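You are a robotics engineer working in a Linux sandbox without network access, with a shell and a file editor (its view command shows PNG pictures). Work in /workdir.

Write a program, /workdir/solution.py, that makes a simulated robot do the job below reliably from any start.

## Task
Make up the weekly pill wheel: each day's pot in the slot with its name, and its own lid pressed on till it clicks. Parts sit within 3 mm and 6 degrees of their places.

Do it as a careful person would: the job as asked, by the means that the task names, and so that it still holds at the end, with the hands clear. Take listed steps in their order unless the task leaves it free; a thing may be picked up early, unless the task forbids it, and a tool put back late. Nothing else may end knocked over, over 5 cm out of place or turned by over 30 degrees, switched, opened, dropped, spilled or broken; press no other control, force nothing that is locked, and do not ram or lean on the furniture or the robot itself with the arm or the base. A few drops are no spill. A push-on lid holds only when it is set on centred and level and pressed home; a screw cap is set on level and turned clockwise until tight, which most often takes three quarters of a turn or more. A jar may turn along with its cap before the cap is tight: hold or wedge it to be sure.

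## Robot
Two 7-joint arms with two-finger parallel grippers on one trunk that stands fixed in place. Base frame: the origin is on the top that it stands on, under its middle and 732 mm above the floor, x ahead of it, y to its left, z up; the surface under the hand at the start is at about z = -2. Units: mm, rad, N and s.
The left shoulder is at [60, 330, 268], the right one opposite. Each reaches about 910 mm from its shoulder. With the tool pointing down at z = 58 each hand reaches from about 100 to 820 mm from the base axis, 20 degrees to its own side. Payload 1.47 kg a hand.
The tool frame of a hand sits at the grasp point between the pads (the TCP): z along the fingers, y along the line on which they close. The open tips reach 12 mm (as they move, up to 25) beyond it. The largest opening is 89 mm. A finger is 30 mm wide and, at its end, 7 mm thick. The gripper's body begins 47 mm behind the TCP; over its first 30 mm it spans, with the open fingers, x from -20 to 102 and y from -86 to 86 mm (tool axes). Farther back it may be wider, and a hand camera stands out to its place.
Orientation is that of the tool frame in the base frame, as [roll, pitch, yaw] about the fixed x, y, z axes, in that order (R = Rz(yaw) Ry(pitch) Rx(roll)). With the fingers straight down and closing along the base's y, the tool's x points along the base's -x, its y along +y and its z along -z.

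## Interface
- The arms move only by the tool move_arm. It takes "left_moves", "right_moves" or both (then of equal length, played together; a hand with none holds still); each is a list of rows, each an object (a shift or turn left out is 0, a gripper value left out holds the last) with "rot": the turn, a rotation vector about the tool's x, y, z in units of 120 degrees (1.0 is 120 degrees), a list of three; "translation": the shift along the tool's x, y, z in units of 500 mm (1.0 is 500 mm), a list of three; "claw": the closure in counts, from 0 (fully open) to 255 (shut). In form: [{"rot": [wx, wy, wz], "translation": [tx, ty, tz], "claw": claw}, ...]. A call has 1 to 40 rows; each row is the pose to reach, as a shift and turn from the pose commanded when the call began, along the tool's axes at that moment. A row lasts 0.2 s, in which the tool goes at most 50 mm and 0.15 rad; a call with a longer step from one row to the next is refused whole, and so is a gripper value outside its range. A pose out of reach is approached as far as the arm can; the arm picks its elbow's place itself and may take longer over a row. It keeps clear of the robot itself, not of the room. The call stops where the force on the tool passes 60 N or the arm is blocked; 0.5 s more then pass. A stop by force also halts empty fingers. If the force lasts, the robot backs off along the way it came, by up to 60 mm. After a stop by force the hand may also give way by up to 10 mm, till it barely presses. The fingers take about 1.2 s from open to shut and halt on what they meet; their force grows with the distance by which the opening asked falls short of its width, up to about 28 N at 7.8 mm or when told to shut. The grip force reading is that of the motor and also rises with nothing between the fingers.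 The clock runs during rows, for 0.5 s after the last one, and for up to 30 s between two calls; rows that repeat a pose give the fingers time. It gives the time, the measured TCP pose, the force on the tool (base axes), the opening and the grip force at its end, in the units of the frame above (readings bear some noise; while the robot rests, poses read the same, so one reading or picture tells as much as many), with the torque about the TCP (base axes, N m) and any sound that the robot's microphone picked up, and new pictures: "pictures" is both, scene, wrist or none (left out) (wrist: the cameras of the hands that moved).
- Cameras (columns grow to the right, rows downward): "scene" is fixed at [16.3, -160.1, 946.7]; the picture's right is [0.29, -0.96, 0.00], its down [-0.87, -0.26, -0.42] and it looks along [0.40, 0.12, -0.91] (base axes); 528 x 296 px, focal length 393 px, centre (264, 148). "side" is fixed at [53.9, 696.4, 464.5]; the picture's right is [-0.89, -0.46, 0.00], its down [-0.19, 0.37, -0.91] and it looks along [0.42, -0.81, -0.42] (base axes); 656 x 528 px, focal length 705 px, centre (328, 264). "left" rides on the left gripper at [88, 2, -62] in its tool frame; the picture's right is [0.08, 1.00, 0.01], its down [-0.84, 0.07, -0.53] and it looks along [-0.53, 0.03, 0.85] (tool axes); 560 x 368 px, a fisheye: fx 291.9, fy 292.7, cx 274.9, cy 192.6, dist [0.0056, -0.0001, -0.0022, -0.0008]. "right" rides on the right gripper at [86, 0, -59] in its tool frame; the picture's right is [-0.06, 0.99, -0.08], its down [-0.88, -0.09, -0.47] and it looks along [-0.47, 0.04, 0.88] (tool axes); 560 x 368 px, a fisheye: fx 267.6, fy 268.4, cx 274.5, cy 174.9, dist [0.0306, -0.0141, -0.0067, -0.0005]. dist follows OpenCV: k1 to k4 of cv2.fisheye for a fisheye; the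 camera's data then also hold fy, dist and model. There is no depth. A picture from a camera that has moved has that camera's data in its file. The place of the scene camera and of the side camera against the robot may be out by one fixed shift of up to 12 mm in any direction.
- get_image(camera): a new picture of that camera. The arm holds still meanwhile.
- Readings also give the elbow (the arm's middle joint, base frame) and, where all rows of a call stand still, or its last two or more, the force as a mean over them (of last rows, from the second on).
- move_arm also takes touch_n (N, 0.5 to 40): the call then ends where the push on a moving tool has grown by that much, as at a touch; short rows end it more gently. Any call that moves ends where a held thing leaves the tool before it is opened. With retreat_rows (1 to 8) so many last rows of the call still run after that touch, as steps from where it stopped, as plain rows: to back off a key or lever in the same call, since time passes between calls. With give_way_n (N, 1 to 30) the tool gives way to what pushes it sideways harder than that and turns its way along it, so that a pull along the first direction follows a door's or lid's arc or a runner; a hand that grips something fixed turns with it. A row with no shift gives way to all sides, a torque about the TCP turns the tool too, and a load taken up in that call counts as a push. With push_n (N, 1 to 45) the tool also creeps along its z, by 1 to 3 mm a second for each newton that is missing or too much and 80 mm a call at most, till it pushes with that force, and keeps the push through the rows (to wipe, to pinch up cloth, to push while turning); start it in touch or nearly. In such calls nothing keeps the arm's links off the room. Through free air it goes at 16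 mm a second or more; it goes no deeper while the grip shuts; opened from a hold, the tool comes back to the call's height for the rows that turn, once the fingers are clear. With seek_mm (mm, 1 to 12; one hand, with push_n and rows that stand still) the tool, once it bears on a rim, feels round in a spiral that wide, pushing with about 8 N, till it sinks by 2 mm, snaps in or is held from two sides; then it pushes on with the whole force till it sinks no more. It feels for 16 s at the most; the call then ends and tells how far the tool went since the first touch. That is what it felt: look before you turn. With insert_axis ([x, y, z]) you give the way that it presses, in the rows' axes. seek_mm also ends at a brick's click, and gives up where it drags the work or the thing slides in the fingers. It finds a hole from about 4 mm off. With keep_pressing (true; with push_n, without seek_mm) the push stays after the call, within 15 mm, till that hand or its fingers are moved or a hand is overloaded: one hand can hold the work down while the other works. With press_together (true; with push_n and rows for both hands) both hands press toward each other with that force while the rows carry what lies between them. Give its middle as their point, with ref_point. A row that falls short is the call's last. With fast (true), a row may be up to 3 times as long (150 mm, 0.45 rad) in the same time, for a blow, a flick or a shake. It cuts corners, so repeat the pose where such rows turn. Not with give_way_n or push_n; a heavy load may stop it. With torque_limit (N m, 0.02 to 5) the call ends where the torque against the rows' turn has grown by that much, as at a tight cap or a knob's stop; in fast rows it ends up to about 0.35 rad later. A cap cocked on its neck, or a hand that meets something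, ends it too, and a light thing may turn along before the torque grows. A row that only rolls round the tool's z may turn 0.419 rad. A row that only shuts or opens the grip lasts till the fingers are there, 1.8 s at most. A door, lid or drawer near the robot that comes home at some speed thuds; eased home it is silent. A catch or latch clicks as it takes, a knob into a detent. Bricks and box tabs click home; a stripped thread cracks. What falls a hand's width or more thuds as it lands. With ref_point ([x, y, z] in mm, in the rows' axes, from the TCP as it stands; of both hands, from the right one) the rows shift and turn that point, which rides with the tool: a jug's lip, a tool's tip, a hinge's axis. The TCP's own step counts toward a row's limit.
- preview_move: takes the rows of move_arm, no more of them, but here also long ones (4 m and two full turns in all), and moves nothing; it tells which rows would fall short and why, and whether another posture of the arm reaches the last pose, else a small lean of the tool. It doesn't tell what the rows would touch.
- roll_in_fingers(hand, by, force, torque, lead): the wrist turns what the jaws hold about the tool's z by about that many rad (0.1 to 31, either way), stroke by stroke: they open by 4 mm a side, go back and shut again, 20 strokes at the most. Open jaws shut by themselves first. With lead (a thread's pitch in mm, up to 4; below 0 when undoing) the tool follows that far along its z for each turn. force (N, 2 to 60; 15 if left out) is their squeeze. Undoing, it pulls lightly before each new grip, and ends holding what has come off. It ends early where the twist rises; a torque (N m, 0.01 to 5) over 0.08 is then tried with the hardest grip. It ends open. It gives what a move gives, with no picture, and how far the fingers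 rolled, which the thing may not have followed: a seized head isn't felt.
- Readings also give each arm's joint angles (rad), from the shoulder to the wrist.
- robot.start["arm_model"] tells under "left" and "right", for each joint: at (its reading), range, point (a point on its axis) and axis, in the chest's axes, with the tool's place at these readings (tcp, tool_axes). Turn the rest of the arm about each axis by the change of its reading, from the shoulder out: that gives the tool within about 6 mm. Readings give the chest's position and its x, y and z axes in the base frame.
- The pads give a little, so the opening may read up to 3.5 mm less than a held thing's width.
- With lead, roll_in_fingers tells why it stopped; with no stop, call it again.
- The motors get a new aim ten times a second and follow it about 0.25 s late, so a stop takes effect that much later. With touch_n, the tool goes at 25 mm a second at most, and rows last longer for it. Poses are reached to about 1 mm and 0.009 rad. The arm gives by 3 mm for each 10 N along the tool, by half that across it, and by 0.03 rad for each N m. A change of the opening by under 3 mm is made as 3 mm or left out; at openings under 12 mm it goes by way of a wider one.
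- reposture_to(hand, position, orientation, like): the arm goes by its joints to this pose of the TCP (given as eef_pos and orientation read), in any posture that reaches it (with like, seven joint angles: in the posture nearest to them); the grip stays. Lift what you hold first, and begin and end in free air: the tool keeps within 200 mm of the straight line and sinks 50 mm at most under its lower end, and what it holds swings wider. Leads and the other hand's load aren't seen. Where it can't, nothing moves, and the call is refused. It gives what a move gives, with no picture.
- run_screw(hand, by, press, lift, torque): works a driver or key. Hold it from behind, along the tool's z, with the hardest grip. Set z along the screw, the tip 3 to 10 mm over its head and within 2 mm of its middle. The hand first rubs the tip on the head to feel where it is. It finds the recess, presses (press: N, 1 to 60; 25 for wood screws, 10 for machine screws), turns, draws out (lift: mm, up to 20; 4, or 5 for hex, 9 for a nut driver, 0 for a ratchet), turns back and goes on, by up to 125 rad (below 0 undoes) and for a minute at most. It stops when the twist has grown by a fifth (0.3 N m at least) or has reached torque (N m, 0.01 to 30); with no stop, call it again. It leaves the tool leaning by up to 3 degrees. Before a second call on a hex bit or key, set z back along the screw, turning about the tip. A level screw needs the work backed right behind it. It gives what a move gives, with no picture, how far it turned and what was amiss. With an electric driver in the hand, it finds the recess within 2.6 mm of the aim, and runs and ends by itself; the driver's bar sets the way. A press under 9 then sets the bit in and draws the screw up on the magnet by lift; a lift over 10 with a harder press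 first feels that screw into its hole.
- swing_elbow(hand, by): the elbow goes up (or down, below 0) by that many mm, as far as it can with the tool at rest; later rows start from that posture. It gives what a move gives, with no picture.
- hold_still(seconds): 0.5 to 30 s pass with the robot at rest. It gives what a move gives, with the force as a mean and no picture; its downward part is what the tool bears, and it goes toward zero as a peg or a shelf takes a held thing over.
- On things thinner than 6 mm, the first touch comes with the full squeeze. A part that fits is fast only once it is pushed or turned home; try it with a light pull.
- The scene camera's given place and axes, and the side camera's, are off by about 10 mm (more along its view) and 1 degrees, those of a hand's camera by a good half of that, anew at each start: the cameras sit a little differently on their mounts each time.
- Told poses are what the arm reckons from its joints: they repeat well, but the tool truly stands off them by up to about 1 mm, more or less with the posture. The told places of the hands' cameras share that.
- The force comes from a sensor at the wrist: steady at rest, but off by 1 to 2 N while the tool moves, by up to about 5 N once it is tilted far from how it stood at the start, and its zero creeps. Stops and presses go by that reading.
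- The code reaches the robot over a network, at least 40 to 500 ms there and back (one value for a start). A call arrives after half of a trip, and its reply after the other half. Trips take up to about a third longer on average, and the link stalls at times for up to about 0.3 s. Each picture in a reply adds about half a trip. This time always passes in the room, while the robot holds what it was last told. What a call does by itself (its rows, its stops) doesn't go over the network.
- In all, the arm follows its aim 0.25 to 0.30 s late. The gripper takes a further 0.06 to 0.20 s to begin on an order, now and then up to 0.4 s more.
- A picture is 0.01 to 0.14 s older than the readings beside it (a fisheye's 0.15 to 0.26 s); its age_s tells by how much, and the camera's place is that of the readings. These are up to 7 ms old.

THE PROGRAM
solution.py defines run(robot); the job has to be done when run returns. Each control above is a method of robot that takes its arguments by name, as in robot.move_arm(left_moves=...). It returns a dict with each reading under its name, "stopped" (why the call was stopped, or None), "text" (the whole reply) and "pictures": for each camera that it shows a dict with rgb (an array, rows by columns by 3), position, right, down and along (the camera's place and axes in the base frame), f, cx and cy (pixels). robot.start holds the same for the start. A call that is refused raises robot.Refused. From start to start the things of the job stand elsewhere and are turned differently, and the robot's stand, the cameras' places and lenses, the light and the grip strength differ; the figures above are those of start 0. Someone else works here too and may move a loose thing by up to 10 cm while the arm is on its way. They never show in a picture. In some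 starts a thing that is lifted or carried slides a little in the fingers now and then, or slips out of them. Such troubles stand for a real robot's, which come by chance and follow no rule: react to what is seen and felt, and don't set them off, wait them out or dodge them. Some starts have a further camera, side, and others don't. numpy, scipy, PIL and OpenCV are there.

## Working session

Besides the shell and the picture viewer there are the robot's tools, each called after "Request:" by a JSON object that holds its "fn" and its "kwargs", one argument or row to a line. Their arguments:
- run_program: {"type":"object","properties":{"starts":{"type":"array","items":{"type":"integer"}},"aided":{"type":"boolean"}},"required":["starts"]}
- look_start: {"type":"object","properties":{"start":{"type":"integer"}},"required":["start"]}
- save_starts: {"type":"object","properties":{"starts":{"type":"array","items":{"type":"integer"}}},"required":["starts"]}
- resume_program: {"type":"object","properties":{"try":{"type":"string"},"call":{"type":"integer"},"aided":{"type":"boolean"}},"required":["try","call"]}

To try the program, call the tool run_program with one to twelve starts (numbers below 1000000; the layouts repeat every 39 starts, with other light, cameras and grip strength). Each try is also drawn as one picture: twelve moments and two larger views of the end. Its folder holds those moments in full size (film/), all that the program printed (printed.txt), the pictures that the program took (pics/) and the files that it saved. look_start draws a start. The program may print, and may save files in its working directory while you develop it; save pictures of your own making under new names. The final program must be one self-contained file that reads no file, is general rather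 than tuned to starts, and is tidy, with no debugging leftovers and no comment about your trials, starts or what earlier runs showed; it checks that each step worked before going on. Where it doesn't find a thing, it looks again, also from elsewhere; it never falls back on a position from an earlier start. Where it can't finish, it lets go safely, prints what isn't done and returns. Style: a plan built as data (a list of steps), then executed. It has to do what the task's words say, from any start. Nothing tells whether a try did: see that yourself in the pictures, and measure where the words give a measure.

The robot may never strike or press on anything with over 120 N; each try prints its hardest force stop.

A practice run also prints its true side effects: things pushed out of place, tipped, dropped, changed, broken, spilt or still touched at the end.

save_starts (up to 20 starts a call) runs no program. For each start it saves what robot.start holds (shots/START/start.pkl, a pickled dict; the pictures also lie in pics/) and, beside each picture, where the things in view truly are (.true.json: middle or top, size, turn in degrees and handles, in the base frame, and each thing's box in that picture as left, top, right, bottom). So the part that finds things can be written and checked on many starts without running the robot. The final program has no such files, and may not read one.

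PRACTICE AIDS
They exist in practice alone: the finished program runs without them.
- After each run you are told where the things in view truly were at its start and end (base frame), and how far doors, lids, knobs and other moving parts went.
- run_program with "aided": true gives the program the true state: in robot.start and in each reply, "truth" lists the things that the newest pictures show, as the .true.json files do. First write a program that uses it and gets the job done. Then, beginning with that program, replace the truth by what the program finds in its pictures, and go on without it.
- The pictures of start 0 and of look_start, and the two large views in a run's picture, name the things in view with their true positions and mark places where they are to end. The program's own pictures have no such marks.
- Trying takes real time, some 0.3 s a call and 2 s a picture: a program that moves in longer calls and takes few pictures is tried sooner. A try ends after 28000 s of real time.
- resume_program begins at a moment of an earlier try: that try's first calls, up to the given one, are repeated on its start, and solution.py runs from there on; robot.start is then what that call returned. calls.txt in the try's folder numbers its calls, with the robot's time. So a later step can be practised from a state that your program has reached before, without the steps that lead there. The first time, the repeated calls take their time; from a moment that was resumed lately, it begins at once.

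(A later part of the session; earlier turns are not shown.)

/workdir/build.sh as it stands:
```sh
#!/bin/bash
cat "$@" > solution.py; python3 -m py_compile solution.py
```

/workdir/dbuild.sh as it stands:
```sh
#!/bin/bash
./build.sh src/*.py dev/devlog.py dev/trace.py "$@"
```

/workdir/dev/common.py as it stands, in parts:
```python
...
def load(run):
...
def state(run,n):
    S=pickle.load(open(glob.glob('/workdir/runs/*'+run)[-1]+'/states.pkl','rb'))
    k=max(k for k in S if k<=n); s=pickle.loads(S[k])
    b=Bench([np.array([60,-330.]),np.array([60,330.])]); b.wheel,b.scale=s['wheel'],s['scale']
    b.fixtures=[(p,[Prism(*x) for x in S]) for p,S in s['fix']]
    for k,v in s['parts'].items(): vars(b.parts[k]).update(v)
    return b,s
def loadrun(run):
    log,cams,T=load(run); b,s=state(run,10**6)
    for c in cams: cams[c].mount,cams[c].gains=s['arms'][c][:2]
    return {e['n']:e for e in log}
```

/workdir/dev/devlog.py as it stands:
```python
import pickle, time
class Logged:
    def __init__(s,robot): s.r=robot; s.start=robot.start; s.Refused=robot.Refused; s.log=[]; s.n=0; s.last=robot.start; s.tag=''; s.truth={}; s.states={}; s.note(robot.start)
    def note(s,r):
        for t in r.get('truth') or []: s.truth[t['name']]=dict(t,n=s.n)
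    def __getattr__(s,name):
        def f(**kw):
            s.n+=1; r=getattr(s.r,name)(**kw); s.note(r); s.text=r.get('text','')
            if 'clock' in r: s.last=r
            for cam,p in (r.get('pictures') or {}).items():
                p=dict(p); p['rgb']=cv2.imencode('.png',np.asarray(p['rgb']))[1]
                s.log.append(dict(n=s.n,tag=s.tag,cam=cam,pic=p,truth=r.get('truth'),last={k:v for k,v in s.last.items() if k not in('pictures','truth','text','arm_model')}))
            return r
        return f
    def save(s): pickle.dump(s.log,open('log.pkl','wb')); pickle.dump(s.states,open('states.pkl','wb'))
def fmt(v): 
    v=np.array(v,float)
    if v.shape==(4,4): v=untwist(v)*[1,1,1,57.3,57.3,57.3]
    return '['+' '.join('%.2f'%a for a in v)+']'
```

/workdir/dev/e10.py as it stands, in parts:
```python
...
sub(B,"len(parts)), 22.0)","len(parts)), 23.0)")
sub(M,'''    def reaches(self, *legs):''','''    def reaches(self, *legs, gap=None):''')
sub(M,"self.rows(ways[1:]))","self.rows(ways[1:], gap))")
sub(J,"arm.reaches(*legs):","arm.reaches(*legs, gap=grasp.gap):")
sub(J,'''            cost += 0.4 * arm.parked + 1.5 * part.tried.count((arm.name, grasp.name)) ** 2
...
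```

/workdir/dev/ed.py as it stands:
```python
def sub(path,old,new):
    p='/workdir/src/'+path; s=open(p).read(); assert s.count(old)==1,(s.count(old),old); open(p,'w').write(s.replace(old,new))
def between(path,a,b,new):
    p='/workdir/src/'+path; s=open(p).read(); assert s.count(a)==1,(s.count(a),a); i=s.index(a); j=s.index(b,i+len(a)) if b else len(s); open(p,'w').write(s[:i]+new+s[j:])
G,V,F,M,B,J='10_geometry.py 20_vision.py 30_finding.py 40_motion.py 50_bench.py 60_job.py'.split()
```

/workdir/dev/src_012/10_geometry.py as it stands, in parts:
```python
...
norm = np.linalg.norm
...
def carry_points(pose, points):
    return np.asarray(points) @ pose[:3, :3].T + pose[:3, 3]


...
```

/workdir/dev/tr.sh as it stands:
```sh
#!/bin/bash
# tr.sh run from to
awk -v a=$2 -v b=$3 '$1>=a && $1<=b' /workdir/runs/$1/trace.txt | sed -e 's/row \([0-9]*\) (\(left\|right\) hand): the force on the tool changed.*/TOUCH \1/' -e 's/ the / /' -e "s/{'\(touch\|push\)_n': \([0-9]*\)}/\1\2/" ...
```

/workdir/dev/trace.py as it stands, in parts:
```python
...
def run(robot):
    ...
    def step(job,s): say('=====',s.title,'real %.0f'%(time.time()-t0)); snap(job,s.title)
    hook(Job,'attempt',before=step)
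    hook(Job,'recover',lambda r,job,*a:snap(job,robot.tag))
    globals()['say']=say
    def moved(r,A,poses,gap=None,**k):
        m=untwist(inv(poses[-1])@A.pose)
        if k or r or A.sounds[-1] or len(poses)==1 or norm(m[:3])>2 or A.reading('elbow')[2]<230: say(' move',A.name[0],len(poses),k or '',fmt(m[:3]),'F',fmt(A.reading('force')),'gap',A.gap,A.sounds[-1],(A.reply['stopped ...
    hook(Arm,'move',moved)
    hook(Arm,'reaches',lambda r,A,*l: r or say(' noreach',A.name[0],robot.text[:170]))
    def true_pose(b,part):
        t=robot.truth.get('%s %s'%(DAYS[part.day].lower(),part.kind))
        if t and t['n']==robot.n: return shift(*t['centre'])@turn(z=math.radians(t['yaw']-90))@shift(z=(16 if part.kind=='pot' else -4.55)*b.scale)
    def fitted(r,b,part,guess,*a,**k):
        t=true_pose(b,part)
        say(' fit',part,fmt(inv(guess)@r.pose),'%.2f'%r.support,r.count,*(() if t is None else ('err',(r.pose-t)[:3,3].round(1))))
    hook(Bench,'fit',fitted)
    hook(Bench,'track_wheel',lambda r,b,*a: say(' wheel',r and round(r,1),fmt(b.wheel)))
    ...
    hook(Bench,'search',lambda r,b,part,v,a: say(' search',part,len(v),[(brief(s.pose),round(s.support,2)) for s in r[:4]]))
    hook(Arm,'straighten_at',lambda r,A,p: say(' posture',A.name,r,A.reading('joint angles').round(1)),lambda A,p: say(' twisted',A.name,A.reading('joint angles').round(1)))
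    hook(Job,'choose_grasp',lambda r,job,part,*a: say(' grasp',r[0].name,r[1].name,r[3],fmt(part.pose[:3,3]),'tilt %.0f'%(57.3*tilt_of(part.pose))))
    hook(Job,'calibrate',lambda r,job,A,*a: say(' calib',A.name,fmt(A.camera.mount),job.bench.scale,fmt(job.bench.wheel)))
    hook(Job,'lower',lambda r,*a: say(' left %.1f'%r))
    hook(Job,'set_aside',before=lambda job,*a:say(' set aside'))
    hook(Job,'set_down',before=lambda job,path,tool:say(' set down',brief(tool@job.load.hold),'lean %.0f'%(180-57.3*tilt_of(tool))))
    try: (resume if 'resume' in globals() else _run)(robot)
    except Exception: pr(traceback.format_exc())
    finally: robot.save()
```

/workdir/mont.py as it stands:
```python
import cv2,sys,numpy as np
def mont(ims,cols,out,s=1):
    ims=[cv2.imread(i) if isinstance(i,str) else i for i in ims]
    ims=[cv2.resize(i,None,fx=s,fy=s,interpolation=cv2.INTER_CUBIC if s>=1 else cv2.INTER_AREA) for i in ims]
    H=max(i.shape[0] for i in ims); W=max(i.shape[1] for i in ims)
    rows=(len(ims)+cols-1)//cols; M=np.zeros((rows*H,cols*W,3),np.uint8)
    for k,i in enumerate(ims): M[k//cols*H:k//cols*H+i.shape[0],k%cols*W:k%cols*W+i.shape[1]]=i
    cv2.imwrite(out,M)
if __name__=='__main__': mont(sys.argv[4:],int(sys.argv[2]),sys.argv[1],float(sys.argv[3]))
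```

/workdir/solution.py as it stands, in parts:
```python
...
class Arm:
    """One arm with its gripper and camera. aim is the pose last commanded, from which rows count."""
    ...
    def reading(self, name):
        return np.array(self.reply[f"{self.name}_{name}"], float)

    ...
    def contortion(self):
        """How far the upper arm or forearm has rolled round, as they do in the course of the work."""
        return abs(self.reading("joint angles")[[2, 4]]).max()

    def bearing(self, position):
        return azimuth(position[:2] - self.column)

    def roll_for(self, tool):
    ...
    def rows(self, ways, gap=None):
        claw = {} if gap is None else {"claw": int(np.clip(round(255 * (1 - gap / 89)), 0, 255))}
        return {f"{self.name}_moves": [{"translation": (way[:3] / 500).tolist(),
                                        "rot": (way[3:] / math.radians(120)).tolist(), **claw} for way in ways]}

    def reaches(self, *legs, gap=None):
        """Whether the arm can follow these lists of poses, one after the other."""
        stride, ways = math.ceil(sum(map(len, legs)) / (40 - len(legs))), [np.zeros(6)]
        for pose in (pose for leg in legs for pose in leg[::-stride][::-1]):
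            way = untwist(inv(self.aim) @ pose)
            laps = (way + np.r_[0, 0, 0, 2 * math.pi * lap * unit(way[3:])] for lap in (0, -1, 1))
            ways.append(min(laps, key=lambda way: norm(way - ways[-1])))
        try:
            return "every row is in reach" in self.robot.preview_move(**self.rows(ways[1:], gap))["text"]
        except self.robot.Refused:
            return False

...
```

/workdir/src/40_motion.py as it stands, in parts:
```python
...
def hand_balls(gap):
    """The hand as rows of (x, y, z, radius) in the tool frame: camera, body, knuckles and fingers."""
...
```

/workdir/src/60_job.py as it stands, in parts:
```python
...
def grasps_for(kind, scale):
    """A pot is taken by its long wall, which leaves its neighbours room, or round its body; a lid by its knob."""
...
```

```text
truly, at the start (base frame, mm): pill wheel base middle [433.0, 259.0, 14.0], turned -118.0 degrees; monday pot middle [441.0, 83.0, 19.0], turned -6.0 degrees; tuesday pot middle [579.0, 534.0, 19.0], turned -179.0 degrees; wednesday pot middle [208.0, -6.0, 19.0], turned -51.0 degrees; thursday pot middle [488.0, 526.0, 19.0], turned 129.0 degrees; friday pot middle [268.0, 600.0, 13.0], turned 24.0 degrees; saturday pot middle [523.0, 394.0, 19.0], turned 144.0 degrees; sunday pot middle [347.0, -30.0, 19.0], turned 53.0 degrees; monday lid middle [394.0, 537.0, 14.0], turned -14.0 degrees; tuesday lid middle [298.0, 480.0, 14.0], turned -95.0 degrees; wednesday lid middle [246.0, 102.0, 14.0], turned -105.0 degrees; thursday lid middle [432.0, 423.0, 14.0], turned -81.0 degrees; friday lid middle [424.0, -90.0, 11.0], turned 141.0 degrees; saturday lid middle [285.0, -15.0, 14.0], turned -101.0 degrees; sunday lid middle [384.0, 73.0, 14.0], turned -95.0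 degrees; white pot board middle [435.0, 489.0, 1.0], turned -102.0 degrees
truly, at the end (base frame, mm): pill wheel base middle [433.0, 259.0, 14.0], turned -118.0 degrees; monday pot middle [441.0, 83.0, 19.0], turned -6.0 degrees; tuesday pot middle [579.0, 534.0, 19.0], turned -179.0 degrees; wednesday pot middle [208.0, -6.0, 19.0], turned -51.0 degrees; thursday pot middle [488.0, 526.0, 19.0], turned 129.0 degrees; friday pot middle [268.0, 600.0, 13.0], turned 24.0 degrees; saturday pot middle [523.0, 394.0, 19.0], turned 144.0 degrees; sunday pot middle [347.0, -30.0, 19.0], turned 53.0 degrees; monday lid middle [394.0, 537.0, 14.0], turned -14.0 degrees; tuesday lid middle [298.0, 480.0, 14.0], turned -95.0 degrees; wednesday lid middle [246.0, 102.0, 14.0], turned -105.0 degrees; thursday lid middle [432.0, 423.0, 14.0], turned -81.0 degrees; friday lid middle [424.0, -90.0, 11.0], turned 141.0 degrees; saturday lid middle [285.0, -15.0, 14.0], turned -101.0 degrees; sunday lid middle [384.0, 73.0, 14.0], turned -95.0 degrees; nebuliser compressor middle [255.0, -551.0, 37.0], turned -145.0 degrees
78 Traceback (most recent call last):
  File "solution.py", line 1737, in run
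    try: (resume if 'resume' in globals() else _run)(robot)
         ~~~~~~~~~~~~~~~~~~~~~~~~~~~~~~~~~~~~~~~~~~~^^^^^^^
  File "solution.py", line 1667, in run
    undone = job.work_through(PLAN)
  File "solution.py", line 1628, in work_through
    if step.needs in undone or not self.attempt(step):
                                   ~~~~~~~~~~~~^^^^^^
  File "solution.py", line 1702, in g
    r=f(*a,**k)
  File "solution.py", line 1618, in attempt
    step.action(self, *step.details)
    ~~~~~~~~~~~^^^^^^^^^^^^^^^^^^^^^
  File "solution.py", line 1565, in seat_pot
    self.take(pot)
    ~~~~~~~~~^^^^^
  File "solution.py", line 1545, in take
    if self.load is None and self.pick_up(part, regrasp_cost):
                             ~~~~~~~~~~~~^^^^^^^^^^^^^^^^^^^^
  File "solution.py", line 1389, in pick_up
    arm, grasp, path, direct = self.choose_grasp(part, regrasp_cost)
                               ~~~~~~~~~~~~~~~~~^^^^^^^^^^^^^^^^^^^^
  File "solution.py", line 1702, in g
    r=f(*a,**k)
  File "solution.py", line 1366, in choose_grasp
    if None not in legs and arm.reaches(*legs, gap=grasp.gap):
                            ~~~~~~~~~~~^^^^^^^^^^^^^^^^^^^^^^
  File "solution.py", line 1703, in g
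    if after: after(r,*a,**k)
              ~~~~~^^^^^^^^^^
TypeError: run.<locals>.<lambda>() got an unexpected keyword argument 'gap'

start 130: the program ran to its end; ended at 131 s after 78 calls; force stops 0; side effects: none; picture: runs/020_start130/film.png
truly, at the start (base frame, mm): pill wheel base middle [327.0, 47.0, 18.0], turned -97.0 degrees; monday pot middle [320.0, 331.0, 23.0], turned -67.0 degrees; tuesday pot middle [487.0, -130.0, 23.0], turned 80.0 degrees; wednesday pot middle [412.0, 220.0, 23.0], turned 44.0 degrees; thursday pot middle [233.0, 351.0, 23.0], turned -43.0 degrees; friday pot middle [169.0, 229.0, 23.0], turned 145.0 degrees; saturday pot middle [340.0, 240.0, 23.0], turned -68.0 degrees; sunday pot middle [281.0, 197.0, 23.0], turned 39.0 degrees; monday lid middle [265.0, -106.0, 18.0], turned 84.0 degrees; tuesday lid middle [406.0, -213.0, 18.0], turned -91.0 degrees; wednesday lid middle [487.0, -234.0, 18.0], turned -6.0 degrees; thursday lid middle [424.0, -76.0, 18.0], turned -160.0 degrees; friday lid middle [357.0, -293.0, 11.0], turned 173.0 degrees; saturday lid middle [275.0, -235.0, 18.0], turned -81.0 degrees; sunday lid middle [381.0, 375.0, 18.0], turned 154.0 degrees; grey lid board middle [365.0, -173.0, 3.0], turned -81.0 degrees
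truly, at the end (base frame, mm): pill wheel base middle [327.0, 47.0, 18.0], turned -97.0 degrees; monday pot middle [320.0, 331.0, 23.0], turned -67.0 degrees; tuesday pot middle [487.0, -130.0, 23.0], turned 80.0 degrees; wednesday pot middle [412.0, 220.0, 23.0], turned 44.0 degrees; thursday pot middle [233.0, 351.0, 23.0], turned -43.0 degrees; friday pot middle [169.0, 229.0, 23.0], turned 145.0 degrees; saturday pot middle [340.0, 240.0, 23.0], turned -68.0 degrees; sunday pot middle [281.0, 197.0, 23.0], turned 39.0 degrees; monday lid middle [265.0, -106.0, 18.0], turned 84.0 degrees; tuesday lid middle [406.0, -213.0, 18.0], turned -91.0 degrees; wednesday lid middle [487.0, -234.0, 18.0], turned -6.0 degrees; thursday lid middle [424.0, -76.0, 18.0], turned -160.0 degrees; friday lid middle [357.0, -293.0, 11.0], turned 173.0 degrees; saturday lid middle [275.0, -235.0, 18.0], turned -81.0 degrees; sunday lid middle [381.0, 375.0, 18.0], turned 154.0 degrees; muslin cloth middle [174.0, 498.0, 22.0], its own corners [[194.0, 510.0, 0.0], [177.0, 387.0, 0.0], [251.0, 459.0, 0.0], [156.0, 622.0, 0.0]], 25% lying open
78 Traceback (most recent call last):
  File "solution.py", line 1737, in run
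    try: (resume if 'resume' in globals() else _run)(robot)
         ~~~~~~~~~~~~~~~~~~~~~~~~~~~~~~~~~~~~~~~~~~~^^^^^^^
  File "solution.py", line 1667, in run
    undone = job.work_through(PLAN)
  File "solution.py", line 1628, in work_through
    if step.needs in undone or not self.attempt(step):
                                   ~~~~~~~~~~~~^^^^^^
  File "solution.py", line 1702, in g
    r=f(*a,**k)
  File "solution.py", line 1618, in attempt
    step.action(self, *step.details)
    ~~~~~~~~~~~^^^^^^^^^^^^^^^^^^^^^
  File "solution.py", line 1565, in seat_pot
    self.take(pot)
    ~~~~~~~~~^^^^^
  File "solution.py", line 1545, in take
    if self.load is None and self.pick_up(part, regrasp_cost):
                             ~~~~~~~~~~~~^^^^^^^^^^^^^^^^^^^^
  File "solution.py", line 1389, in pick_up
    arm, grasp, path, direct = self.choose_grasp(part, regrasp_cost)
                               ~~~~~~~~~~~~~~~~~^^^^^^^^^^^^^^^^^^^^
  File "solution.py", line 1702, in g
    r=f(*a,**k)
  File "solution.py", line 1366, in choose_grasp
    if None not in legs and arm.reaches(*legs, gap=grasp.gap):
                            ~~~~~~~~~~~^^^^^^^^^^^^^^^^^^^^^^
  File "solution.py", line 1703, in g
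    if after: after(r,*a,**k)
              ~~~~~^^^^^^^^^^
TypeError: run.<locals>.<lambda>() got an unexpected keyword argument 'gap'

start 131: the program ran to its end; ended at 155 s after 82 calls; force stops 0; side effects: none; picture: runs/020_start131/film.png
truly, at the start (base frame, mm): pill wheel base middle [373.0, -109.0, 9.0], turned -109.0 degrees; monday pot middle [417.0, 210.0, 14.0], turned -24.0 degrees; tuesday pot middle [216.0, 61.0, 10.0], turned 42.0 degrees; wednesday pot middle [326.0, 91.0, 14.0], turned -30.0 degrees; thursday pot middle [395.0, -418.0, 14.0], turned 132.0 degrees; friday pot middle [163.0, 138.0, 8.0], turned 168.0 degrees; saturday pot middle [524.0, 205.0, 8.0], turned -93.0 degrees; sunday pot middle [298.0, -268.0, 14.0], turned -96.0 degrees; monday lid middle [481.0, 32.0, 9.0], turned 146.0 degrees; tuesday lid middle [404.0, 85.0, 9.0], turned 72.0 degrees; wednesday lid middle [192.0, -261.0, 6.0], turned 150.0 degrees; thursday lid middle [452.0, -338.0, 8.0], turned 111.0 degrees; friday lid middle [422.0, -251.0, 9.0], turned 158.0 degrees; saturday lid middle [234.0, -431.0, 5.0], turned 88.0 degrees; sunday lid middle [358.0, -273.0, 9.0], turned -88.0 degrees; pill wheel leaflet middle [608.0, -120.0, 131.0], turned -95.0 degrees
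truly, at the end (base frame, mm): pill wheel base middle [373.0, -109.0, 9.0], turned -109.0 degrees; monday pot middle [417.0, 210.0, 14.0], turned -24.0 degrees; tuesday pot middle [216.0, 61.0, 10.0], turned 42.0 degrees; wednesday pot middle [326.0, 91.0, 14.0], turned -30.0 degrees; thursday pot middle [395.0, -418.0, 14.0], turned 132.0 degrees; friday pot middle [163.0, 138.0, 8.0], turned 168.0 degrees; saturday pot middle [524.0, 205.0, 8.0], turned -93.0 degrees; sunday pot middle [298.0, -268.0, 14.0], turned -96.0 degrees; monday lid middle [481.0, 32.0, 9.0], turned 146.0 degrees; tuesday lid middle [404.0, 85.0, 9.0], turned 72.0 degrees; wednesday lid middle [192.0, -261.0, 6.0], turned 150.0 degrees; thursday lid middle [452.0, -338.0, 8.0], turned 111.0 degrees; friday lid middle [422.0, -251.0, 9.0], turned 158.0 degrees; saturday lid middle [234.0, -431.0, 5.0], turned 88.0 degrees; sunday lid middle [358.0, -273.0, 9.0], turned -88.0 degrees; white pot board middle [369.0, 128.0, -4.0], turned -97.0 degrees
82 Traceback (most recent call last):
  File "solution.py", line 1737, in run
    try: (resume if 'resume' in globals() else _run)(robot)
         ~~~~~~~~~~~~~~~~~~~~~~~~~~~~~~~~~~~~~~~~~~~^^^^^^^
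  File "solution.py", line 1667, in run
    undone = job.work_through(PLAN)
  File "solution.py", line 1628, in work_through
    if step.needs in undone or not self.attempt(step):
                                   ~~~~~~~~~~~~^^^^^^
  File "solution.py", line 1702, in g
    r=f(*a,**k)
  File "solution.py", line 1618, in attempt
    step.action(self, *step.details)
    ~~~~~~~~~~~^^^^^^^^^^^^^^^^^^^^^
  File "solution.py", line 1565, in seat_pot
    self.take(pot)
    ~~~~~~~~~^^^^^
  File "solution.py", line 1545, in take
    if self.load is None and self.pick_up(part, regrasp_cost):
                             ~~~~~~~~~~~~^^^^^^^^^^^^^^^^^^^^
  File "solution.py", line 1389, in pick_up
    arm, grasp, path, direct = self.choose_grasp(part, regrasp_cost)
                               ~~~~~~~~~~~~~~~~~^^^^^^^^^^^^^^^^^^^^
  File "solution.py", line 1702, in g
    r=f(*a,**k)
  File "solution.py", line 1366, in choose_grasp
    if None not in legs and arm.reaches(*legs, gap=grasp.gap):
                            ~~~~~~~~~~~^^^^^^^^^^^^^^^^^^^^^^
  File "solution.py", line 1703, in g
    if after: after(r,*a,**k)
              ~~~~~^^^^^^^^^^
TypeError: run.<locals>.<lambda>() got an unexpected keyword argument 'gap'

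start 132: the program ran to its end; ended at 135 s after 82 calls; force stops 0; side effects: none; picture: runs/020_start132/film.png
truly, at the start (base frame, mm): pill wheel base middle [362.0, 46.0, 10.0], turned -85.0 degrees; monday pot middle [475.0, 266.0, 15.0], turned 118.0 degrees; tuesday pot middle [206.0, 265.0, 15.0], turned 148.0 degrees; wednesday pot middle [324.0, -227.0, 15.0], turned -88.0 degrees; thursday pot middle [287.0, 342.0, 15.0], turned 117.0 degrees; friday pot middle [200.0, 376.0, 13.0], turned 64.0 degrees; saturday pot middle [308.0, 247.0, 15.0], turned -96.0 degrees; sunday pot middle [412.0, 407.0, 12.0], turned -51.0 degrees; monday lid middle [388.0, -131.0, 11.0], turned 148.0 degrees; tuesday lid middle [213.0, -262.0, 5.0], turned -140.0 degrees; wednesday lid middle [257.0, -124.0, 11.0], turned -91.0 degrees; thursday lid middle [456.0, -116.0, 11.0], turned -96.0 degrees; friday lid middle [323.0, -122.0, 11.0], turned -107.0 degrees; saturday lid middle [453.0, -236.0, 11.0], turned 1.0 degrees; sunday lid middle [369.0, 211.0, 11.0], turned 5.0 degrees; grey lid board middle [358.0, -168.0, -3.0], turned -88.0 degrees
truly, at the end (base frame, mm): pill wheel base middle [362.0, 46.0, 10.0], turned -85.0 degrees; monday pot middle [475.0, 266.0, 15.0], turned 118.0 degrees; tuesday pot middle [206.0, 265.0, 15.0], turned 148.0 degrees; wednesday pot middle [324.0, -227.0, 15.0], turned -88.0 degrees; thursday pot middle [287.0, 342.0, 15.0], turned 117.0 degrees; friday pot middle [200.0, 376.0, 13.0], turned 64.0 degrees; saturday pot middle [308.0, 247.0, 15.0], turned -96.0 degrees; sunday pot middle [412.0, 407.0, 12.0], turned -51.0 degrees; monday lid middle [388.0, -131.0, 11.0], turned 148.0 degrees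; tuesday lid middle [213.0, -262.0, 5.0], turned -140.0 degrees; wednesday lid middle [257.0, -124.0, 11.0], turned -91.0 degrees; thursday lid middle [456.0, -116.0, 11.0], turned -96.0 degrees; friday lid middle [323.0, -122.0, 11.0], turned -107.0 degrees; saturday lid middle [453.0, -236.0, 11.0], turned 1.0 degrees; sunday lid middle [369.0, 211.0, 11.0], turned 5.0 degrees; muslin cloth middle [253.0, 522.0, 17.0], its own corners [[273.0, 531.0, -5.0], [242.0, 411.0, -5.0], [324.0, 474.0, -5.0], [249.0, 647.0, -5.0]], 25% lying open
82 Traceback (most recent call last):
  File "solution.py", line 1737, in run
    try: (resume if 'resume' in globals() else _run)(robot)
         ~~~~~~~~~~~~~~~~~~~~~~~~~~~~~~~~~~~~~~~~~~~^^^^^^^
  File "solution.py", line 1667, in run
    undone = job.work_through(PLAN)
  File "solution.py", line 1628, in work_through
    if step.needs in undone or not self.attempt(step):
                                   ~~~~~~~~~~~~^^^^^^
  File "solution.py", line 1702, in g
    r=f(*a,**k)
  File "solution.py", line 1618, in attempt
    step.action(self, *step.details)
    ~~~~~~~~~~~^^^^^^^^^^^^^^^^^^^^^
  File "solution.py", line 1565, in seat_pot
    self.take(pot)
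    ~~~~~~~~~^^^^^
  File "solution.py", line 1545, in take
    if self.load is None and self.pick_up(part, regrasp_cost):
                             ~~~~~~~~~~~~^^^^^^^^^^^^^^^^^^^^
  File "solution.py", line 1389, in pick_up
    arm, grasp, path, direct = self.choose_grasp(part, regrasp_cost)
                               ~~~~~~~~~~~~~~~~~^^^^^^^^^^^^^^^^^^^^
  File "solution.py", line 1702, in g
    r=f(*a,**k)
  File "solution.py", line 1366, in choose_grasp
    if None not in legs and arm.reaches(*legs, gap=grasp.gap):
                            ~~~~~~~~~~~^^^^^^^^^^^^^^^^^^^^^^
  File "solution.py", line 1703, in g
    if after: after(r,*a,**k)
              ~~~~~^^^^^^^^^^
TypeError: run.<locals>.<lambda>() got an unexpected keyword argument 'gap'

start 133: the program ran to its end; ended at 135 s after 80 calls; force stops 0; side effects: none; picture: runs/020_start133/film.png
truly, at the start (base frame, mm): pill wheel base middle [343.0, -3.0, 18.0], turned 90.0 degrees; monday pot middle [222.0, -333.0, 22.0], turned -28.0 degrees; tuesday pot middle [167.0, 205.0, 21.0], turned 110.0 degrees; wednesday pot middle [404.0, 276.0, 22.0], turned -89.0 degrees; thursday pot middle [376.0, 345.0, 19.0], turned 0.0 degrees; friday pot middle [393.0, -152.0, 22.0], turned 131.0 degrees; saturday pot middle [281.0, -189.0, 22.0], turned -89.0 degrees; sunday pot middle [269.0, 293.0, 22.0], turned -151.0 degrees; monday lid middle [319.0, 145.0, 17.0], turned 16.0 degrees; tuesday lid middle [394.0, -336.0, 17.0], turned 50.0 degrees; wednesday lid middle [183.0, -153.0, 17.0], turned -131.0 degrees; thursday lid middle [410.0, 143.0, 17.0], turned -5.0 degrees; friday lid middle [274.0, -301.0, 17.0], turned -74.0 degrees; saturday lid middle [150.0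, -290.0, 11.0], turned -88.0 degrees; sunday lid middle [193.0, 315.0, 17.0], turned 136.0 degrees; carrying handle middle [409.0, -514.0, 28.0], turned -76.0 degrees
truly, at the end (base frame, mm): pill wheel base middle [343.0, -3.0, 18.0], turned 90.0 degrees; monday pot middle [222.0, -333.0, 22.0], turned -28.0 degrees; tuesday pot middle [167.0, 205.0, 21.0], turned 110.0 degrees; wednesday pot middle [404.0, 276.0, 22.0], turned -89.0 degrees; thursday pot middle [376.0, 345.0, 19.0], turned 0.0 degrees; friday pot middle [393.0, -152.0, 22.0], turned 131.0 degrees; saturday pot middle [281.0, -189.0, 22.0], turned -89.0 degrees; sunday pot middle [269.0, 293.0, 22.0], turned -151.0 degrees; monday lid middle [319.0, 145.0, 17.0], turned 16.0 degrees; tuesday lid middle [394.0, -336.0, 17.0], turned 50.0 degrees; wednesday lid middle [183.0, -153.0, 17.0], turned -131.0 degrees; thursday lid middle [410.0, 143.0, 17.0], turned -5.0 degrees; friday lid middle [274.0, -301.0, 17.0], turned -74.0 degrees; saturday lid middle [150.0, -290.0, 11.0], turned -88.0 degrees; sunday lid middle [193.0, 315.0, 17.0], turned 136.0 degrees; jet cone middle [265.0, -486.0, 25.0], turned -76.0 degrees
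80 Traceback (most recent call last):
  File "solution.py", line 1737, in run
    try: (resume if 'resume' in globals() else _run)(robot)
         ~~~~~~~~~~~~~~~~~~~~~~~~~~~~~~~~~~~~~~~~~~~^^^^^^^
  File "solution.py", line 1667, in run
    undone = job.work_through(PLAN)
  File "solution.py", line 1628, in work_through
    if step.needs in undone or not self.attempt(step):
                                   ~~~~~~~~~~~~^^^^^^
  File "solution.py", line 1702, in g
    r=f(*a,**k)
  File "solution.py", line 1618, in attempt
    step.action(self, *step.details)
    ~~~~~~~~~~~^^^^^^^^^^^^^^^^^^^^^
  File "solution.py", line 1565, in seat_pot
    self.take(pot)
    ~~~~~~~~~^^^^^
  File "solution.py", line 1545, in take
    if self.load is None and self.pick_up(part, regrasp_cost):
                             ~~~~~~~~~~~~^^^^^^^^^^^^^^^^^^^^
  File "solution.py", line 1389, in pick_up
    arm, grasp, path, direct = self.choose_grasp(part, regrasp_cost)
                               ~~~~~~~~~~~~~~~~~^^^^^^^^^^^^^^^^^^^^
  File "solution.py", line 1702, in g
    r=f(*a,**k)
  File "solution.py", line 1366, in choose_grasp
    if None not in legs and arm.reaches(*legs, gap=grasp.gap):
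                            ~~~~~~~~~~~^^^^^^^^^^^^^^^^^^^^^^
  File "solution.py", line 1703, in g
    if after: after(r,*a,**k)
              ~~~~~^^^^^^^^^^
TypeError: run.<locals>.<lambda>() got an unexpected keyword argument 'gap'

start 134: the program ran to its end; ended at 148 s after 84 calls; force stops 0; side effects: none; picture: runs/020_start134/film.png
truly, at the start (base frame, mm): pill wheel base middle [339.0, 16.0, 8.0], turned -102.0 degrees; monday pot middle [277.0, -257.0, 13.0], turned 89.0 degrees; tuesday pot middle [237.0, 219.0, 13.0], turned 101.0 degrees; wednesday pot middle [495.0, 190.0, 13.0], turned -6.0 degrees; thursday pot middle [288.0, 348.0, 13.0], turned -143.0 degrees; friday pot middle [336.0, 208.0, 13.0], turned 85.0 degrees; saturday pot middle [293.0, -128.0, 13.0], turned 87.0 degrees; sunday pot middle [372.0, -134.0, 13.0], turned -79.0 degrees; monday lid middle [194.0, -277.0, 8.0], turned 61.0 degrees; tuesday lid middle [408.0, -322.0, 6.0], turned 20.0 degrees; wednesday lid middle [185.0, -155.0, 6.0], turned 102.0 degrees; thursday lid middle [405.0, 171.0, 8.0], turned -12.0 degrees; friday lid middle [353.0, 317.0, 8.0], turned -89.0 degrees; saturday lid middle [421.0, 293.0, 8.0], turned 107.0 degrees; sunday lid middle [279.0, -306.0, 5.0], turned 2.0 degrees; grey lid board middle [323.0, -199.0, -5.0], turned -97.0 degrees
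truly, at the end (base frame, mm): pill wheel base middle [339.0, 16.0, 8.0], turned -102.0 degrees; monday pot middle [277.0, -257.0, 13.0], turned 89.0 degrees; tuesday pot middle [237.0, 219.0, 13.0], turned 101.0 degrees; wednesday pot middle [495.0, 190.0, 13.0], turned -6.0 degrees; thursday pot middle [288.0, 348.0, 13.0], turned -143.0 degrees; friday pot middle [336.0, 208.0, 13.0], turned 85.0 degrees; saturday pot middle [293.0, -128.0, 13.0], turned 87.0 degrees; sunday pot middle [372.0, -134.0, 13.0], turned -79.0 degrees; monday lid middle [194.0, -277.0, 8.0], turned 61.0 degrees; tuesday lid middle [408.0, -322.0, 6.0], turned 20.0 degrees; wednesday lid middle [185.0, -155.0, 6.0], turned 102.0 degrees; thursday lid middle [405.0, 171.0, 8.0], turned -12.0 degrees; friday lid middle [353.0, 317.0, 8.0], turned -89.0 degrees; saturday lid middle [421.0, 293.0, 8.0], turned 107.0 degrees; sunday lid middle [279.0, -306.0, 5.0], turned 2.0 degrees; grey lid board middle [323.0, -199.0, -5.0], turned -97.0 degrees
84 Traceback (most recent call last):
  File "solution.py", line 1737, in run
    try: (resume if 'resume' in globals() else _run)(robot)
         ~~~~~~~~~~~~~~~~~~~~~~~~~~~~~~~~~~~~~~~~~~~^^^^^^^
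  File "solution.py", line 1667, in run
    undone = job.work_through(PLAN)
  File "solution.py", line 1628, in work_through
    if step.needs in undone or not self.attempt(step):
                                   ~~~~~~~~~~~~^^^^^^
  File "solution.py", line 1702, in g
    r=f(*a,**k)
  File "solution.py", line 1618, in attempt
    step.action(self, *step.details)
    ~~~~~~~~~~~^^^^^^^^^^^^^^^^^^^^^
  File "solution.py", line 1565, in seat_pot
    self.take(pot)
    ~~~~~~~~~^^^^^
  File "solution.py", line 1545, in take
    if self.load is None and self.pick_up(part, regrasp_cost):
                             ~~~~~~~~~~~~^^^^^^^^^^^^^^^^^^^^
  File "solution.py", line 1389, in pick_up
    arm, grasp, path, direct = self.choose_grasp(part, regrasp_cost)
                               ~~~~~~~~~~~~~~~~~^^^^^^^^^^^^^^^^^^^^
  File "solution.py", line 1702, in g
    r=f(*a,**k)
  File "solution.py", line 1366, in choose_grasp
    if None not in legs and arm.reaches(*legs, gap=grasp.gap):
                            ~~~~~~~~~~~^^^^^^^^^^^^^^^^^^^^^^
  File "solution.py", line 1703, in g
    if after: after(r,*a,**k)
              ~~~~~^^^^^^^^^^
TypeError: run.<locals>.<lambda>() got an unexpected keyword argument 'gap'
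```

```bash
cd /workdir && sed -i "s/lambda r,A,\*l: r or say/lambda r,A,*l,**k: r or say/; s/except Exception: pr(traceback.format_exc())/except Exception: say(traceback.format_exc()); pr('CRASH',traceback.format_exc()[-200:])/" dev/trace.py && grep -n "reaches\|CRASH" dev/trace.py && ./dbuild.sh && grep -h " found " runs/020_*/trace.txt | grep -c None
```

```text
29:    hook(Arm,'reaches',lambda r,A,*l,**k: r or say(' noreach',A.name[0],robot.text[:170]))
48:    except Exception: say(traceback.format_exc()); pr('CRASH',traceback.format_exc()[-200:])
1
```

Request:
{"fn": "run_program", "kwargs": {
  "starts": [158,162]
}}

```text
start 158: the program ran to its end; ended at 614 s after 366 calls; force stops 0; side effects: none; picture: runs/021_start158/film.png
truly, at the start (base frame, mm): pill wheel base middle [367.0, -89.0, 13.0], turned -25.0 degrees; monday pot middle [530.0, 240.0, 12.0], turned 147.0 degrees; tuesday pot middle [279.0, 93.0, 18.0], turned -38.0 degrees; wednesday pot middle [484.0, 177.0, 18.0], turned -99.0 degrees; thursday pot middle [252.0, -331.0, 18.0], turned 78.0 degrees; friday pot middle [253.0, 202.0, 17.0], turned -171.0 degrees; saturday pot middle [355.0, 86.0, 18.0], turned 5.0 degrees; sunday pot middle [359.0, 202.0, 18.0], turned -103.0 degrees; monday lid middle [313.0, -360.0, 13.0], turned -101.0 degrees; tuesday lid middle [205.0, -394.0, 8.0], turned -57.0 degrees; wednesday lid middle [259.0, -226.0, 13.0], turned -67.0 degrees; thursday lid middle [366.0, -420.0, 8.0], turned 29.0 degrees; friday lid middle [453.0, 45.0, 13.0], turned 44.0 degrees; saturday lid middle [155.0, -255.0, 11.0], turned -136.0 degrees; sunday lid middle [343.0, -248.0, 13.0], turned -94.0 degrees; pill wheel leaflet middle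 [619.0, -138.0, 121.0], turned -102.0 degrees
truly, at the end (base frame, mm): pill wheel base middle [367.0, -88.0, 13.0], turned -25.0 degrees; monday pot middle [350.0, -124.0, 35.0], turned -25.0 degrees; tuesday pot middle [328.0, -97.0, 35.0], turned -77.0 degrees; wednesday pot middle [335.0, -63.0, 35.0], turned -128.0 degrees; thursday pot middle [367.0, -47.0, 35.0], turned -179.0 degrees; friday pot middle [398.0, -62.0, 35.0], turned 129.0 degrees; saturday pot middle [407.0, -96.0, 35.0], turned 78.0 degrees; sunday pot middle [385.0, -124.0, 35.0], turned 27.0 degrees; monday lid middle [350.0, -124.0, 54.0], turned -25.0 degrees; tuesday lid middle [328.0, -97.0, 54.0], turned -77.0 degrees; wednesday lid middle [335.0, -63.0, 54.0], turned -128.0 degrees; thursday lid middle [367.0, -47.0, 54.0], turned -179.0 degrees; friday lid middle [398.0, -62.0, 54.0], turned 129.0 degrees; saturday lid middle [407.0, -96.0, 54.0], turned 78.0 degrees; sunday lid middle [385.0, -124.0, 54.0], turned 26.0 degrees; carrying handle middle [282.0, -581.0, 25.0], turned -96.0 degrees
82 Trying to seat the Monday pot: the Monday pot is not where it was seen
142 Trying to seat the Thursday pot: the fingers did not get down round the Thursday pot
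165 Trying to seat the Friday pot: the left arm fell short of its goal
366 The pill wheel is made up.

start 162: the program ran to its end; ended at 596 s after 383 calls; force stops 0; side effects: none; picture: runs/021_start162/film.png
truly, at the start (base frame, mm): pill wheel base middle [210.0, 86.0, 17.0], turned 155.0 degrees; monday pot middle [329.0, 397.0, 22.0], turned 81.0 degrees; tuesday pot middle [195.0, 253.0, 22.0], turned -78.0 degrees; wednesday pot middle [409.0, 354.0, 22.0], turned -87.0 degrees; thursday pot middle [259.0, 257.0, 22.0], turned 89.0 degrees; friday pot middle [178.0, 335.0, 22.0], turned -106.0 degrees; saturday pot middle [339.0, 254.0, 22.0], turned -91.0 degrees; sunday pot middle [243.0, 363.0, 22.0], turned -105.0 degrees; monday lid middle [451.0, -170.0, 17.0], turned 27.0 degrees; tuesday lid middle [416.0, -57.0, 17.0], turned 45.0 degrees; wednesday lid middle [199.0, -98.0, 17.0], turned -92.0 degrees; thursday lid middle [240.0, -228.0, 17.0], turned 23.0 degrees; friday lid middle [342.0, -268.0, 13.0], turned 105.0 degrees; saturday lid middle [179.0, -195.0, 17.0], turned 89.0 degrees; sunday lid middle [350.0, -61.0, 17.0], turned -95.0 degrees; pill wheel leaflet middle [574.0, 87.0, 138.0], turned -90.0 degrees
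truly, at the end (base frame, mm): pill wheel base middle [210.0, 86.0, 17.0], turned 155.0 degrees; monday pot middle [229.0, 127.0, 42.0], turned 155.0 degrees; tuesday pot middle [254.0, 96.0, 42.0], turned 104.0 degrees; wednesday pot middle [246.0, 59.0, 42.0], turned 52.0 degrees; thursday pot middle [211.0, 41.0, 42.0], turned 1.0 degrees; friday pot middle [175.0, 58.0, 42.0], turned -50.0 degrees; saturday pot middle [165.0, 97.0, 42.0], turned -102.0 degrees; sunday pot middle [190.0, 127.0, 42.0], turned -154.0 degrees; monday lid middle [229.0, 127.0, 64.0], turned 155.0 degrees; tuesday lid middle [254.0, 96.0, 64.0], turned 103.0 degrees; wednesday lid middle [246.0, 59.0, 64.0], turned 52.0 degrees; thursday lid middle [211.0, 41.0, 64.0], turned 1.0 degrees; friday lid middle [175.0, 58.0, 64.0], turned -51.0 degrees; saturday lid middle [165.0, 97.0, 64.0], turned -102.0 degrees; sunday lid middle [190.0, 127.0, 64.0], turned -154.0 degrees; nose piece middle [250.0, -527.0, 25.0], turned -110.0 degrees
158 Trying to seat the Friday pot: the fingers did not get down round the Friday pot
172 Trying to seat the Friday pot: the fingers did not get down round the Friday pot
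187 Trying to seat the Friday pot: the fingers did not get down round the Friday pot
383 The pill wheel is made up.
```

```bash
cd /workdir && dev/tr.sh 021_start162 150 215 130 | grep -vE ' fit |search'; echo; dev/tr.sh 021_start158 134 168 130 | grep -vE ' fit |wheel'
```

```text
150 246  move l 1  [-0.04 -0.64 -0.70] F [0.50 0.30 0.10] gap 5.6   
152 248  wheel 0.1 [208.98 86.13 25.41 0.00 0.00 64.80]
152 248 ===== seat Friday pot real 330
153 248  grasp left ('corners', 1, 0, -0.45) False [178.16 335.04 39.87] tilt 0
158 258  move l 11 touch4 [0.54 0.09 -10.14] F [-0.50 1.00 -0.30] gap 63.6   
158 258 PRINT Trying to seat Friday pot: the fingers did not get down round the Friday pot
160 260  noreach l left hand would fall short: row 3 (row 3: arm would meet the robot's body; short by 17.0 mm and 0.0 rad; anothe
161 260  noreach l left hand would fall short: row 15 (row 15: arm would meet the robot's body; short by 17.0 mm and 0.0 rad; anot
162 260  noreach l left hand would fall short: row 2 (row 2: arm would meet the robot's body; short by 14.0 mm and 0.0 rad; anothe
163 260  noreach l left hand would fall short: row 13 (row 13: arm would meet the robot's body; short by 17.0 mm and 0.0 rad; anot
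166 263  noreach r right hand would fall short: row 22, 23 (row 22: arm would meet the other arm; short by 72.0 mm and 0.0 rad; an
167 263  grasp right ('corners', 1, 0, -0.3) False [178.46 334.73 39.89] tilt 0
172 272  move r 12 touch4 [-0.75 0.09 -18.31] F [0.40 -0.40 -0.10] gap 64.0   
172 272 PRINT Trying to seat Friday pot: the fingers did not get down round the Friday pot
173 274  move r 7  [1.50 0.34 -1.41] F [0.30 -0.10 -0.40] gap 64.0   
182 284  grasp left ('corners', 1, 0, -0.3) False [177.73 334.73 39.57] tilt 0
187 291  move l 11 touch4 [0.36 0.56 -14.23] F [-0.20 0.70 0.00] gap 63.6   
187 291 PRINT Trying to seat Friday pot: the fingers did not get down round the Friday pot
195 297  grasp left ('body', 0, -0.15, 0.6) False [177.45 334.75 39.31] tilt 0
200 307  move l 11 touch4 [1.19 -0.32 -0.35] F [0.20 -0.20 0.50] gap 49.7  TOUCH 12
201 308  move l 1  [0.77 -0.22 -0.35] F [0.20 -0.20 0.40] gap 38.4   
202 310  set aside
204 310  set down 388 134 33 0 lean 34
205 314  move l 10  [2.96 0.90 -1.21] F [0.30 -0.50 0.20] gap 38.4   
206 318  move l 20 touch3 [5.72 0.35 -7.68] F [0.40 -0.50 0.80] gap 38.4  TOUCH 17
207 319  move l 1  [0.67 0.47 -0.27] F [0.30 -0.50 0.50] gap 48.8   
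209 322  grasp left ('wall', 0, 0, 0) True [387.24 133.68 37.56] tilt 0
214 329  move l 10 touch4 [0.15 0.02 0.04] F [0.30 0.30 0.30] gap 8.1   
215 330  move l 1  [0.04 -0.08 0.14] F [0.20 0.30 0.10] gap 3.2   

134 217 ===== seat Thursday pot real 289
137 221  grasp right ('wall', 1, 0, 0) True [252.41 -328.62 32.48] tilt 2
142 228  move r 10 touch4 [1.04 -0.18 -12.93] F [0.20 -0.50 0.00] gap 6.0  TOUCH 8
142 228 PRINT Trying to seat Thursday pot: the fingers did not get down round the Thursday pot
144 231  grasp right ('wall', 0, 0, 0) True [252.24 -330.99 34.19] tilt 1
149 242  move r 10 touch4 [0.08 -0.41 0.00] F [0.20 -0.30 0.20] gap 6.0   
150 243  move r 1  [0.08 -0.41 -0.10] F [0.50 -0.50 0.50] gap 2.9   
155 253  move r 19 touch4 [-0.10 0.51 -6.58] F [0.30 -0.60 0.70] gap 2.9  TOUCH 18
155 253  left 0.6
156 255  move r 1  [0.10 -0.17 -0.40] F [0.40 -0.60 0.00] gap 6.0   
158 257 ===== seat Friday pot real 333
161 264  grasp left ('wall', 1, 0, 0) True [249.51 203.39 33.31] tilt 10
164 269  move l 4  [1.23 2.13 -6.67] F [0.30 0.00 -0.60] gap 6.0   LOW ELBOW
165 270  move l 1  [1.71 2.19 -0.45] F [-0.20 -0.40 -0.20] gap 6.0   LOW ELBOW
165 270 PRINT Trying to seat Friday pot: the left arm fell short of its goal
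168 275  move l 9  [-1.59 -1.57 -0.70] F [0.10 -0.10 -0.40] gap 0.0   
```

```bash
cd /workdir/dev && cat > t30.py <<'E'
from common import *
b,s=state('021_start162',152); P=b.parts['pot',4].pose; col=np.array([60,330.])
for g in grasps_for('pot',b.scale):
    if g.name in (('corners',1,0,-.45),('corners',1,0,-.3),('body',0,-.15,.6),('corners',1,0,-.6)):
        t=P@g.local; B=hand_balls(g.gap); B=B[B[:,3]>0]
        print(g.name,norm(carry_points(t,[(0,sd*(g.gap/2+23),-40) for sd in (-1,1)])[:,:2]-col,axis=1).round(),(norm(carry_points(t,B[:,:3])[:,:2]-col,axis=1)-B[:,3]).round(),norm(carry_points(t,[(0,sd*(g.gap/2+6),15) for sd in (-1,1)])[:,:2]-col,axis=1).round())
L=loadrun('021_start158')
for k,e in L.items():
    if 155<k<185: print(k,e['cam'],np.round(e['last']['left_joint angles'],1),e['last']['left_elbow'])
for r in sorted(glob.glob('/workdir/runs/019_*')):
    log=pickle.load(open(r+'/log.pkl','rb')); print(r[-3:],min(min(e['last'][h+'_elbow'][2] for h in ('left','right')) for e in log),end='; ')
E
OMP_NUM_THREADS=1 python3 t30.py; cd ..; dev/tr.sh 021_start158 158 185 130 | grep -vE ' fit |wheel'
```

```text
('body', 0, -0.15, 0.6) [181. 106.] [ 99. 125. 119. 142. 165. 161.  85.] [148.  93.]
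('corners', 1, 0, -0.3) [146. 113.] [188. 168.  87. 100. 109. 126.  93.] [122.  95.]
('corners', 1, 0, -0.45) [151. 120.] [196. 181. 102. 122. 140. 132. 101.] [122.  95.]
('corners', 1, 0, -0.6) [157. 127.] [200. 192. 117. 143. 169. 138. 108.] [122.  95.]
158 right [ 0.7 -1.3 -0.7  2.2 -0.7  2.   0.8] [-117.0, 535.0, 392.0]
163 left [ 1.1 -1.3 -0.6  3.2 -0.7  1.2  1.3] [-48.8, 580.9, 384.9]
171 right [ 1.2 -1.6 -0.6  2.2 -0.8  2.3  1.1] [-28.1, 611.0, 310.0]
173 right [ 1.2 -1.6 -0.6  2.2 -0.8  2.3  1.1] [-28.1, 611.0, 310.0]
179 right [ 1.2 -1.6 -0.6  2.2 -0.8  2.3  1.1] [-28.1, 611.0, 310.0]
183 right [ 1.2 -1.6 -0.6  2.2 -0.8  2.3  1.1] [-28.0, 611.1, 311.0]
115 302.9; 116 304.8; 117 276.9; 118 248.9; 119 348.1; 120 263.0; 121 270.8; 122 298.0; 123 238.2; 124 240.1; 141 389.0; 151 238.9; 158 257 ===== seat Friday pot real 333
161 264  grasp left ('wall', 1, 0, 0) True [249.51 203.39 33.31] tilt 10
164 269  move l 4  [1.23 2.13 -6.67] F [0.30 0.00 -0.60] gap 6.0   LOW ELBOW
165 270  move l 1  [1.71 2.19 -0.45] F [-0.20 -0.40 -0.20] gap 6.0   LOW ELBOW
165 270 PRINT Trying to seat Friday pot: the left arm fell short of its goal
168 275  move l 9  [-1.59 -1.57 -0.70] F [0.10 -0.10 -0.40] gap 0.0   
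169 275  grasp right ('wall', 1, 0, 0) True [249.34 202.84 33.20] tilt 12
174 286  move r 9 touch4 [0.31 -0.11 0.57] F [0.20 -0.40 0.30] gap 6.0   
175 288  move r 1  [0.31 -0.01 0.48] F [0.20 -0.40 0.40] gap 2.9   
180 297  move r 19 touch4 [-0.16 -0.16 -6.76] F [0.10 -0.50 1.10] gap 2.9  TOUCH 18
180 297  left 0.8
181 299  move r 1  [-0.59 0.22 -1.00] F [0.00 -0.60 0.30] gap 5.5   
183 301 ===== seat Saturday pot real 377
184 301  grasp right ('wall', 0, 0, 0) True [355.11 88.10 33.78] tilt 1
```

```bash
cd /workdir/dev && cat > e13.py <<'E'
from ed import *
sub(M,'''    def reaches(self, *legs, gap=None):''','''    def reaches(self, *legs):''')
sub(M,"self.rows(ways[1:], gap))","self.rows(ways[1:]))")
sub(J,"arm.reaches(*legs, gap=grasp.gap):","arm.reaches(*legs):")
between(M,'''        """How far the upper arm or forearm has rolled round''',"\n\n    def bearing",'''        """How far the upper arm or forearm has rolled round, or the elbow has sunk, in the course of the work."""
        return max(*abs(self.reading("joint angles")[[2, 4]]), (410 - self.reading("elbow")[2]) / 90)''')
E
python3 e13.py; cd ..; ./dbuild.sh; grep -n -A3 "def contortion" solution.py; cd dev; OMP_NUM_THREADS=1 python3 - <<'E'
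from common import *
S=pickle.load(open('/workdir/shots/0/start.pkl','rb'))
class R:
    start=S
    def get_image(s,camera): return S
print(Arm(R(),'left').contortion)
E
```

```text
747:    def contortion(self):
748-        """How far the upper arm or forearm has rolled round, or the elbow has sunk, in the course of the work."""
749-        return max(*abs(self.reading("joint angles")[[2, 4]]), (410 - self.reading("elbow")[2]) / 90)
750-
0.311
```

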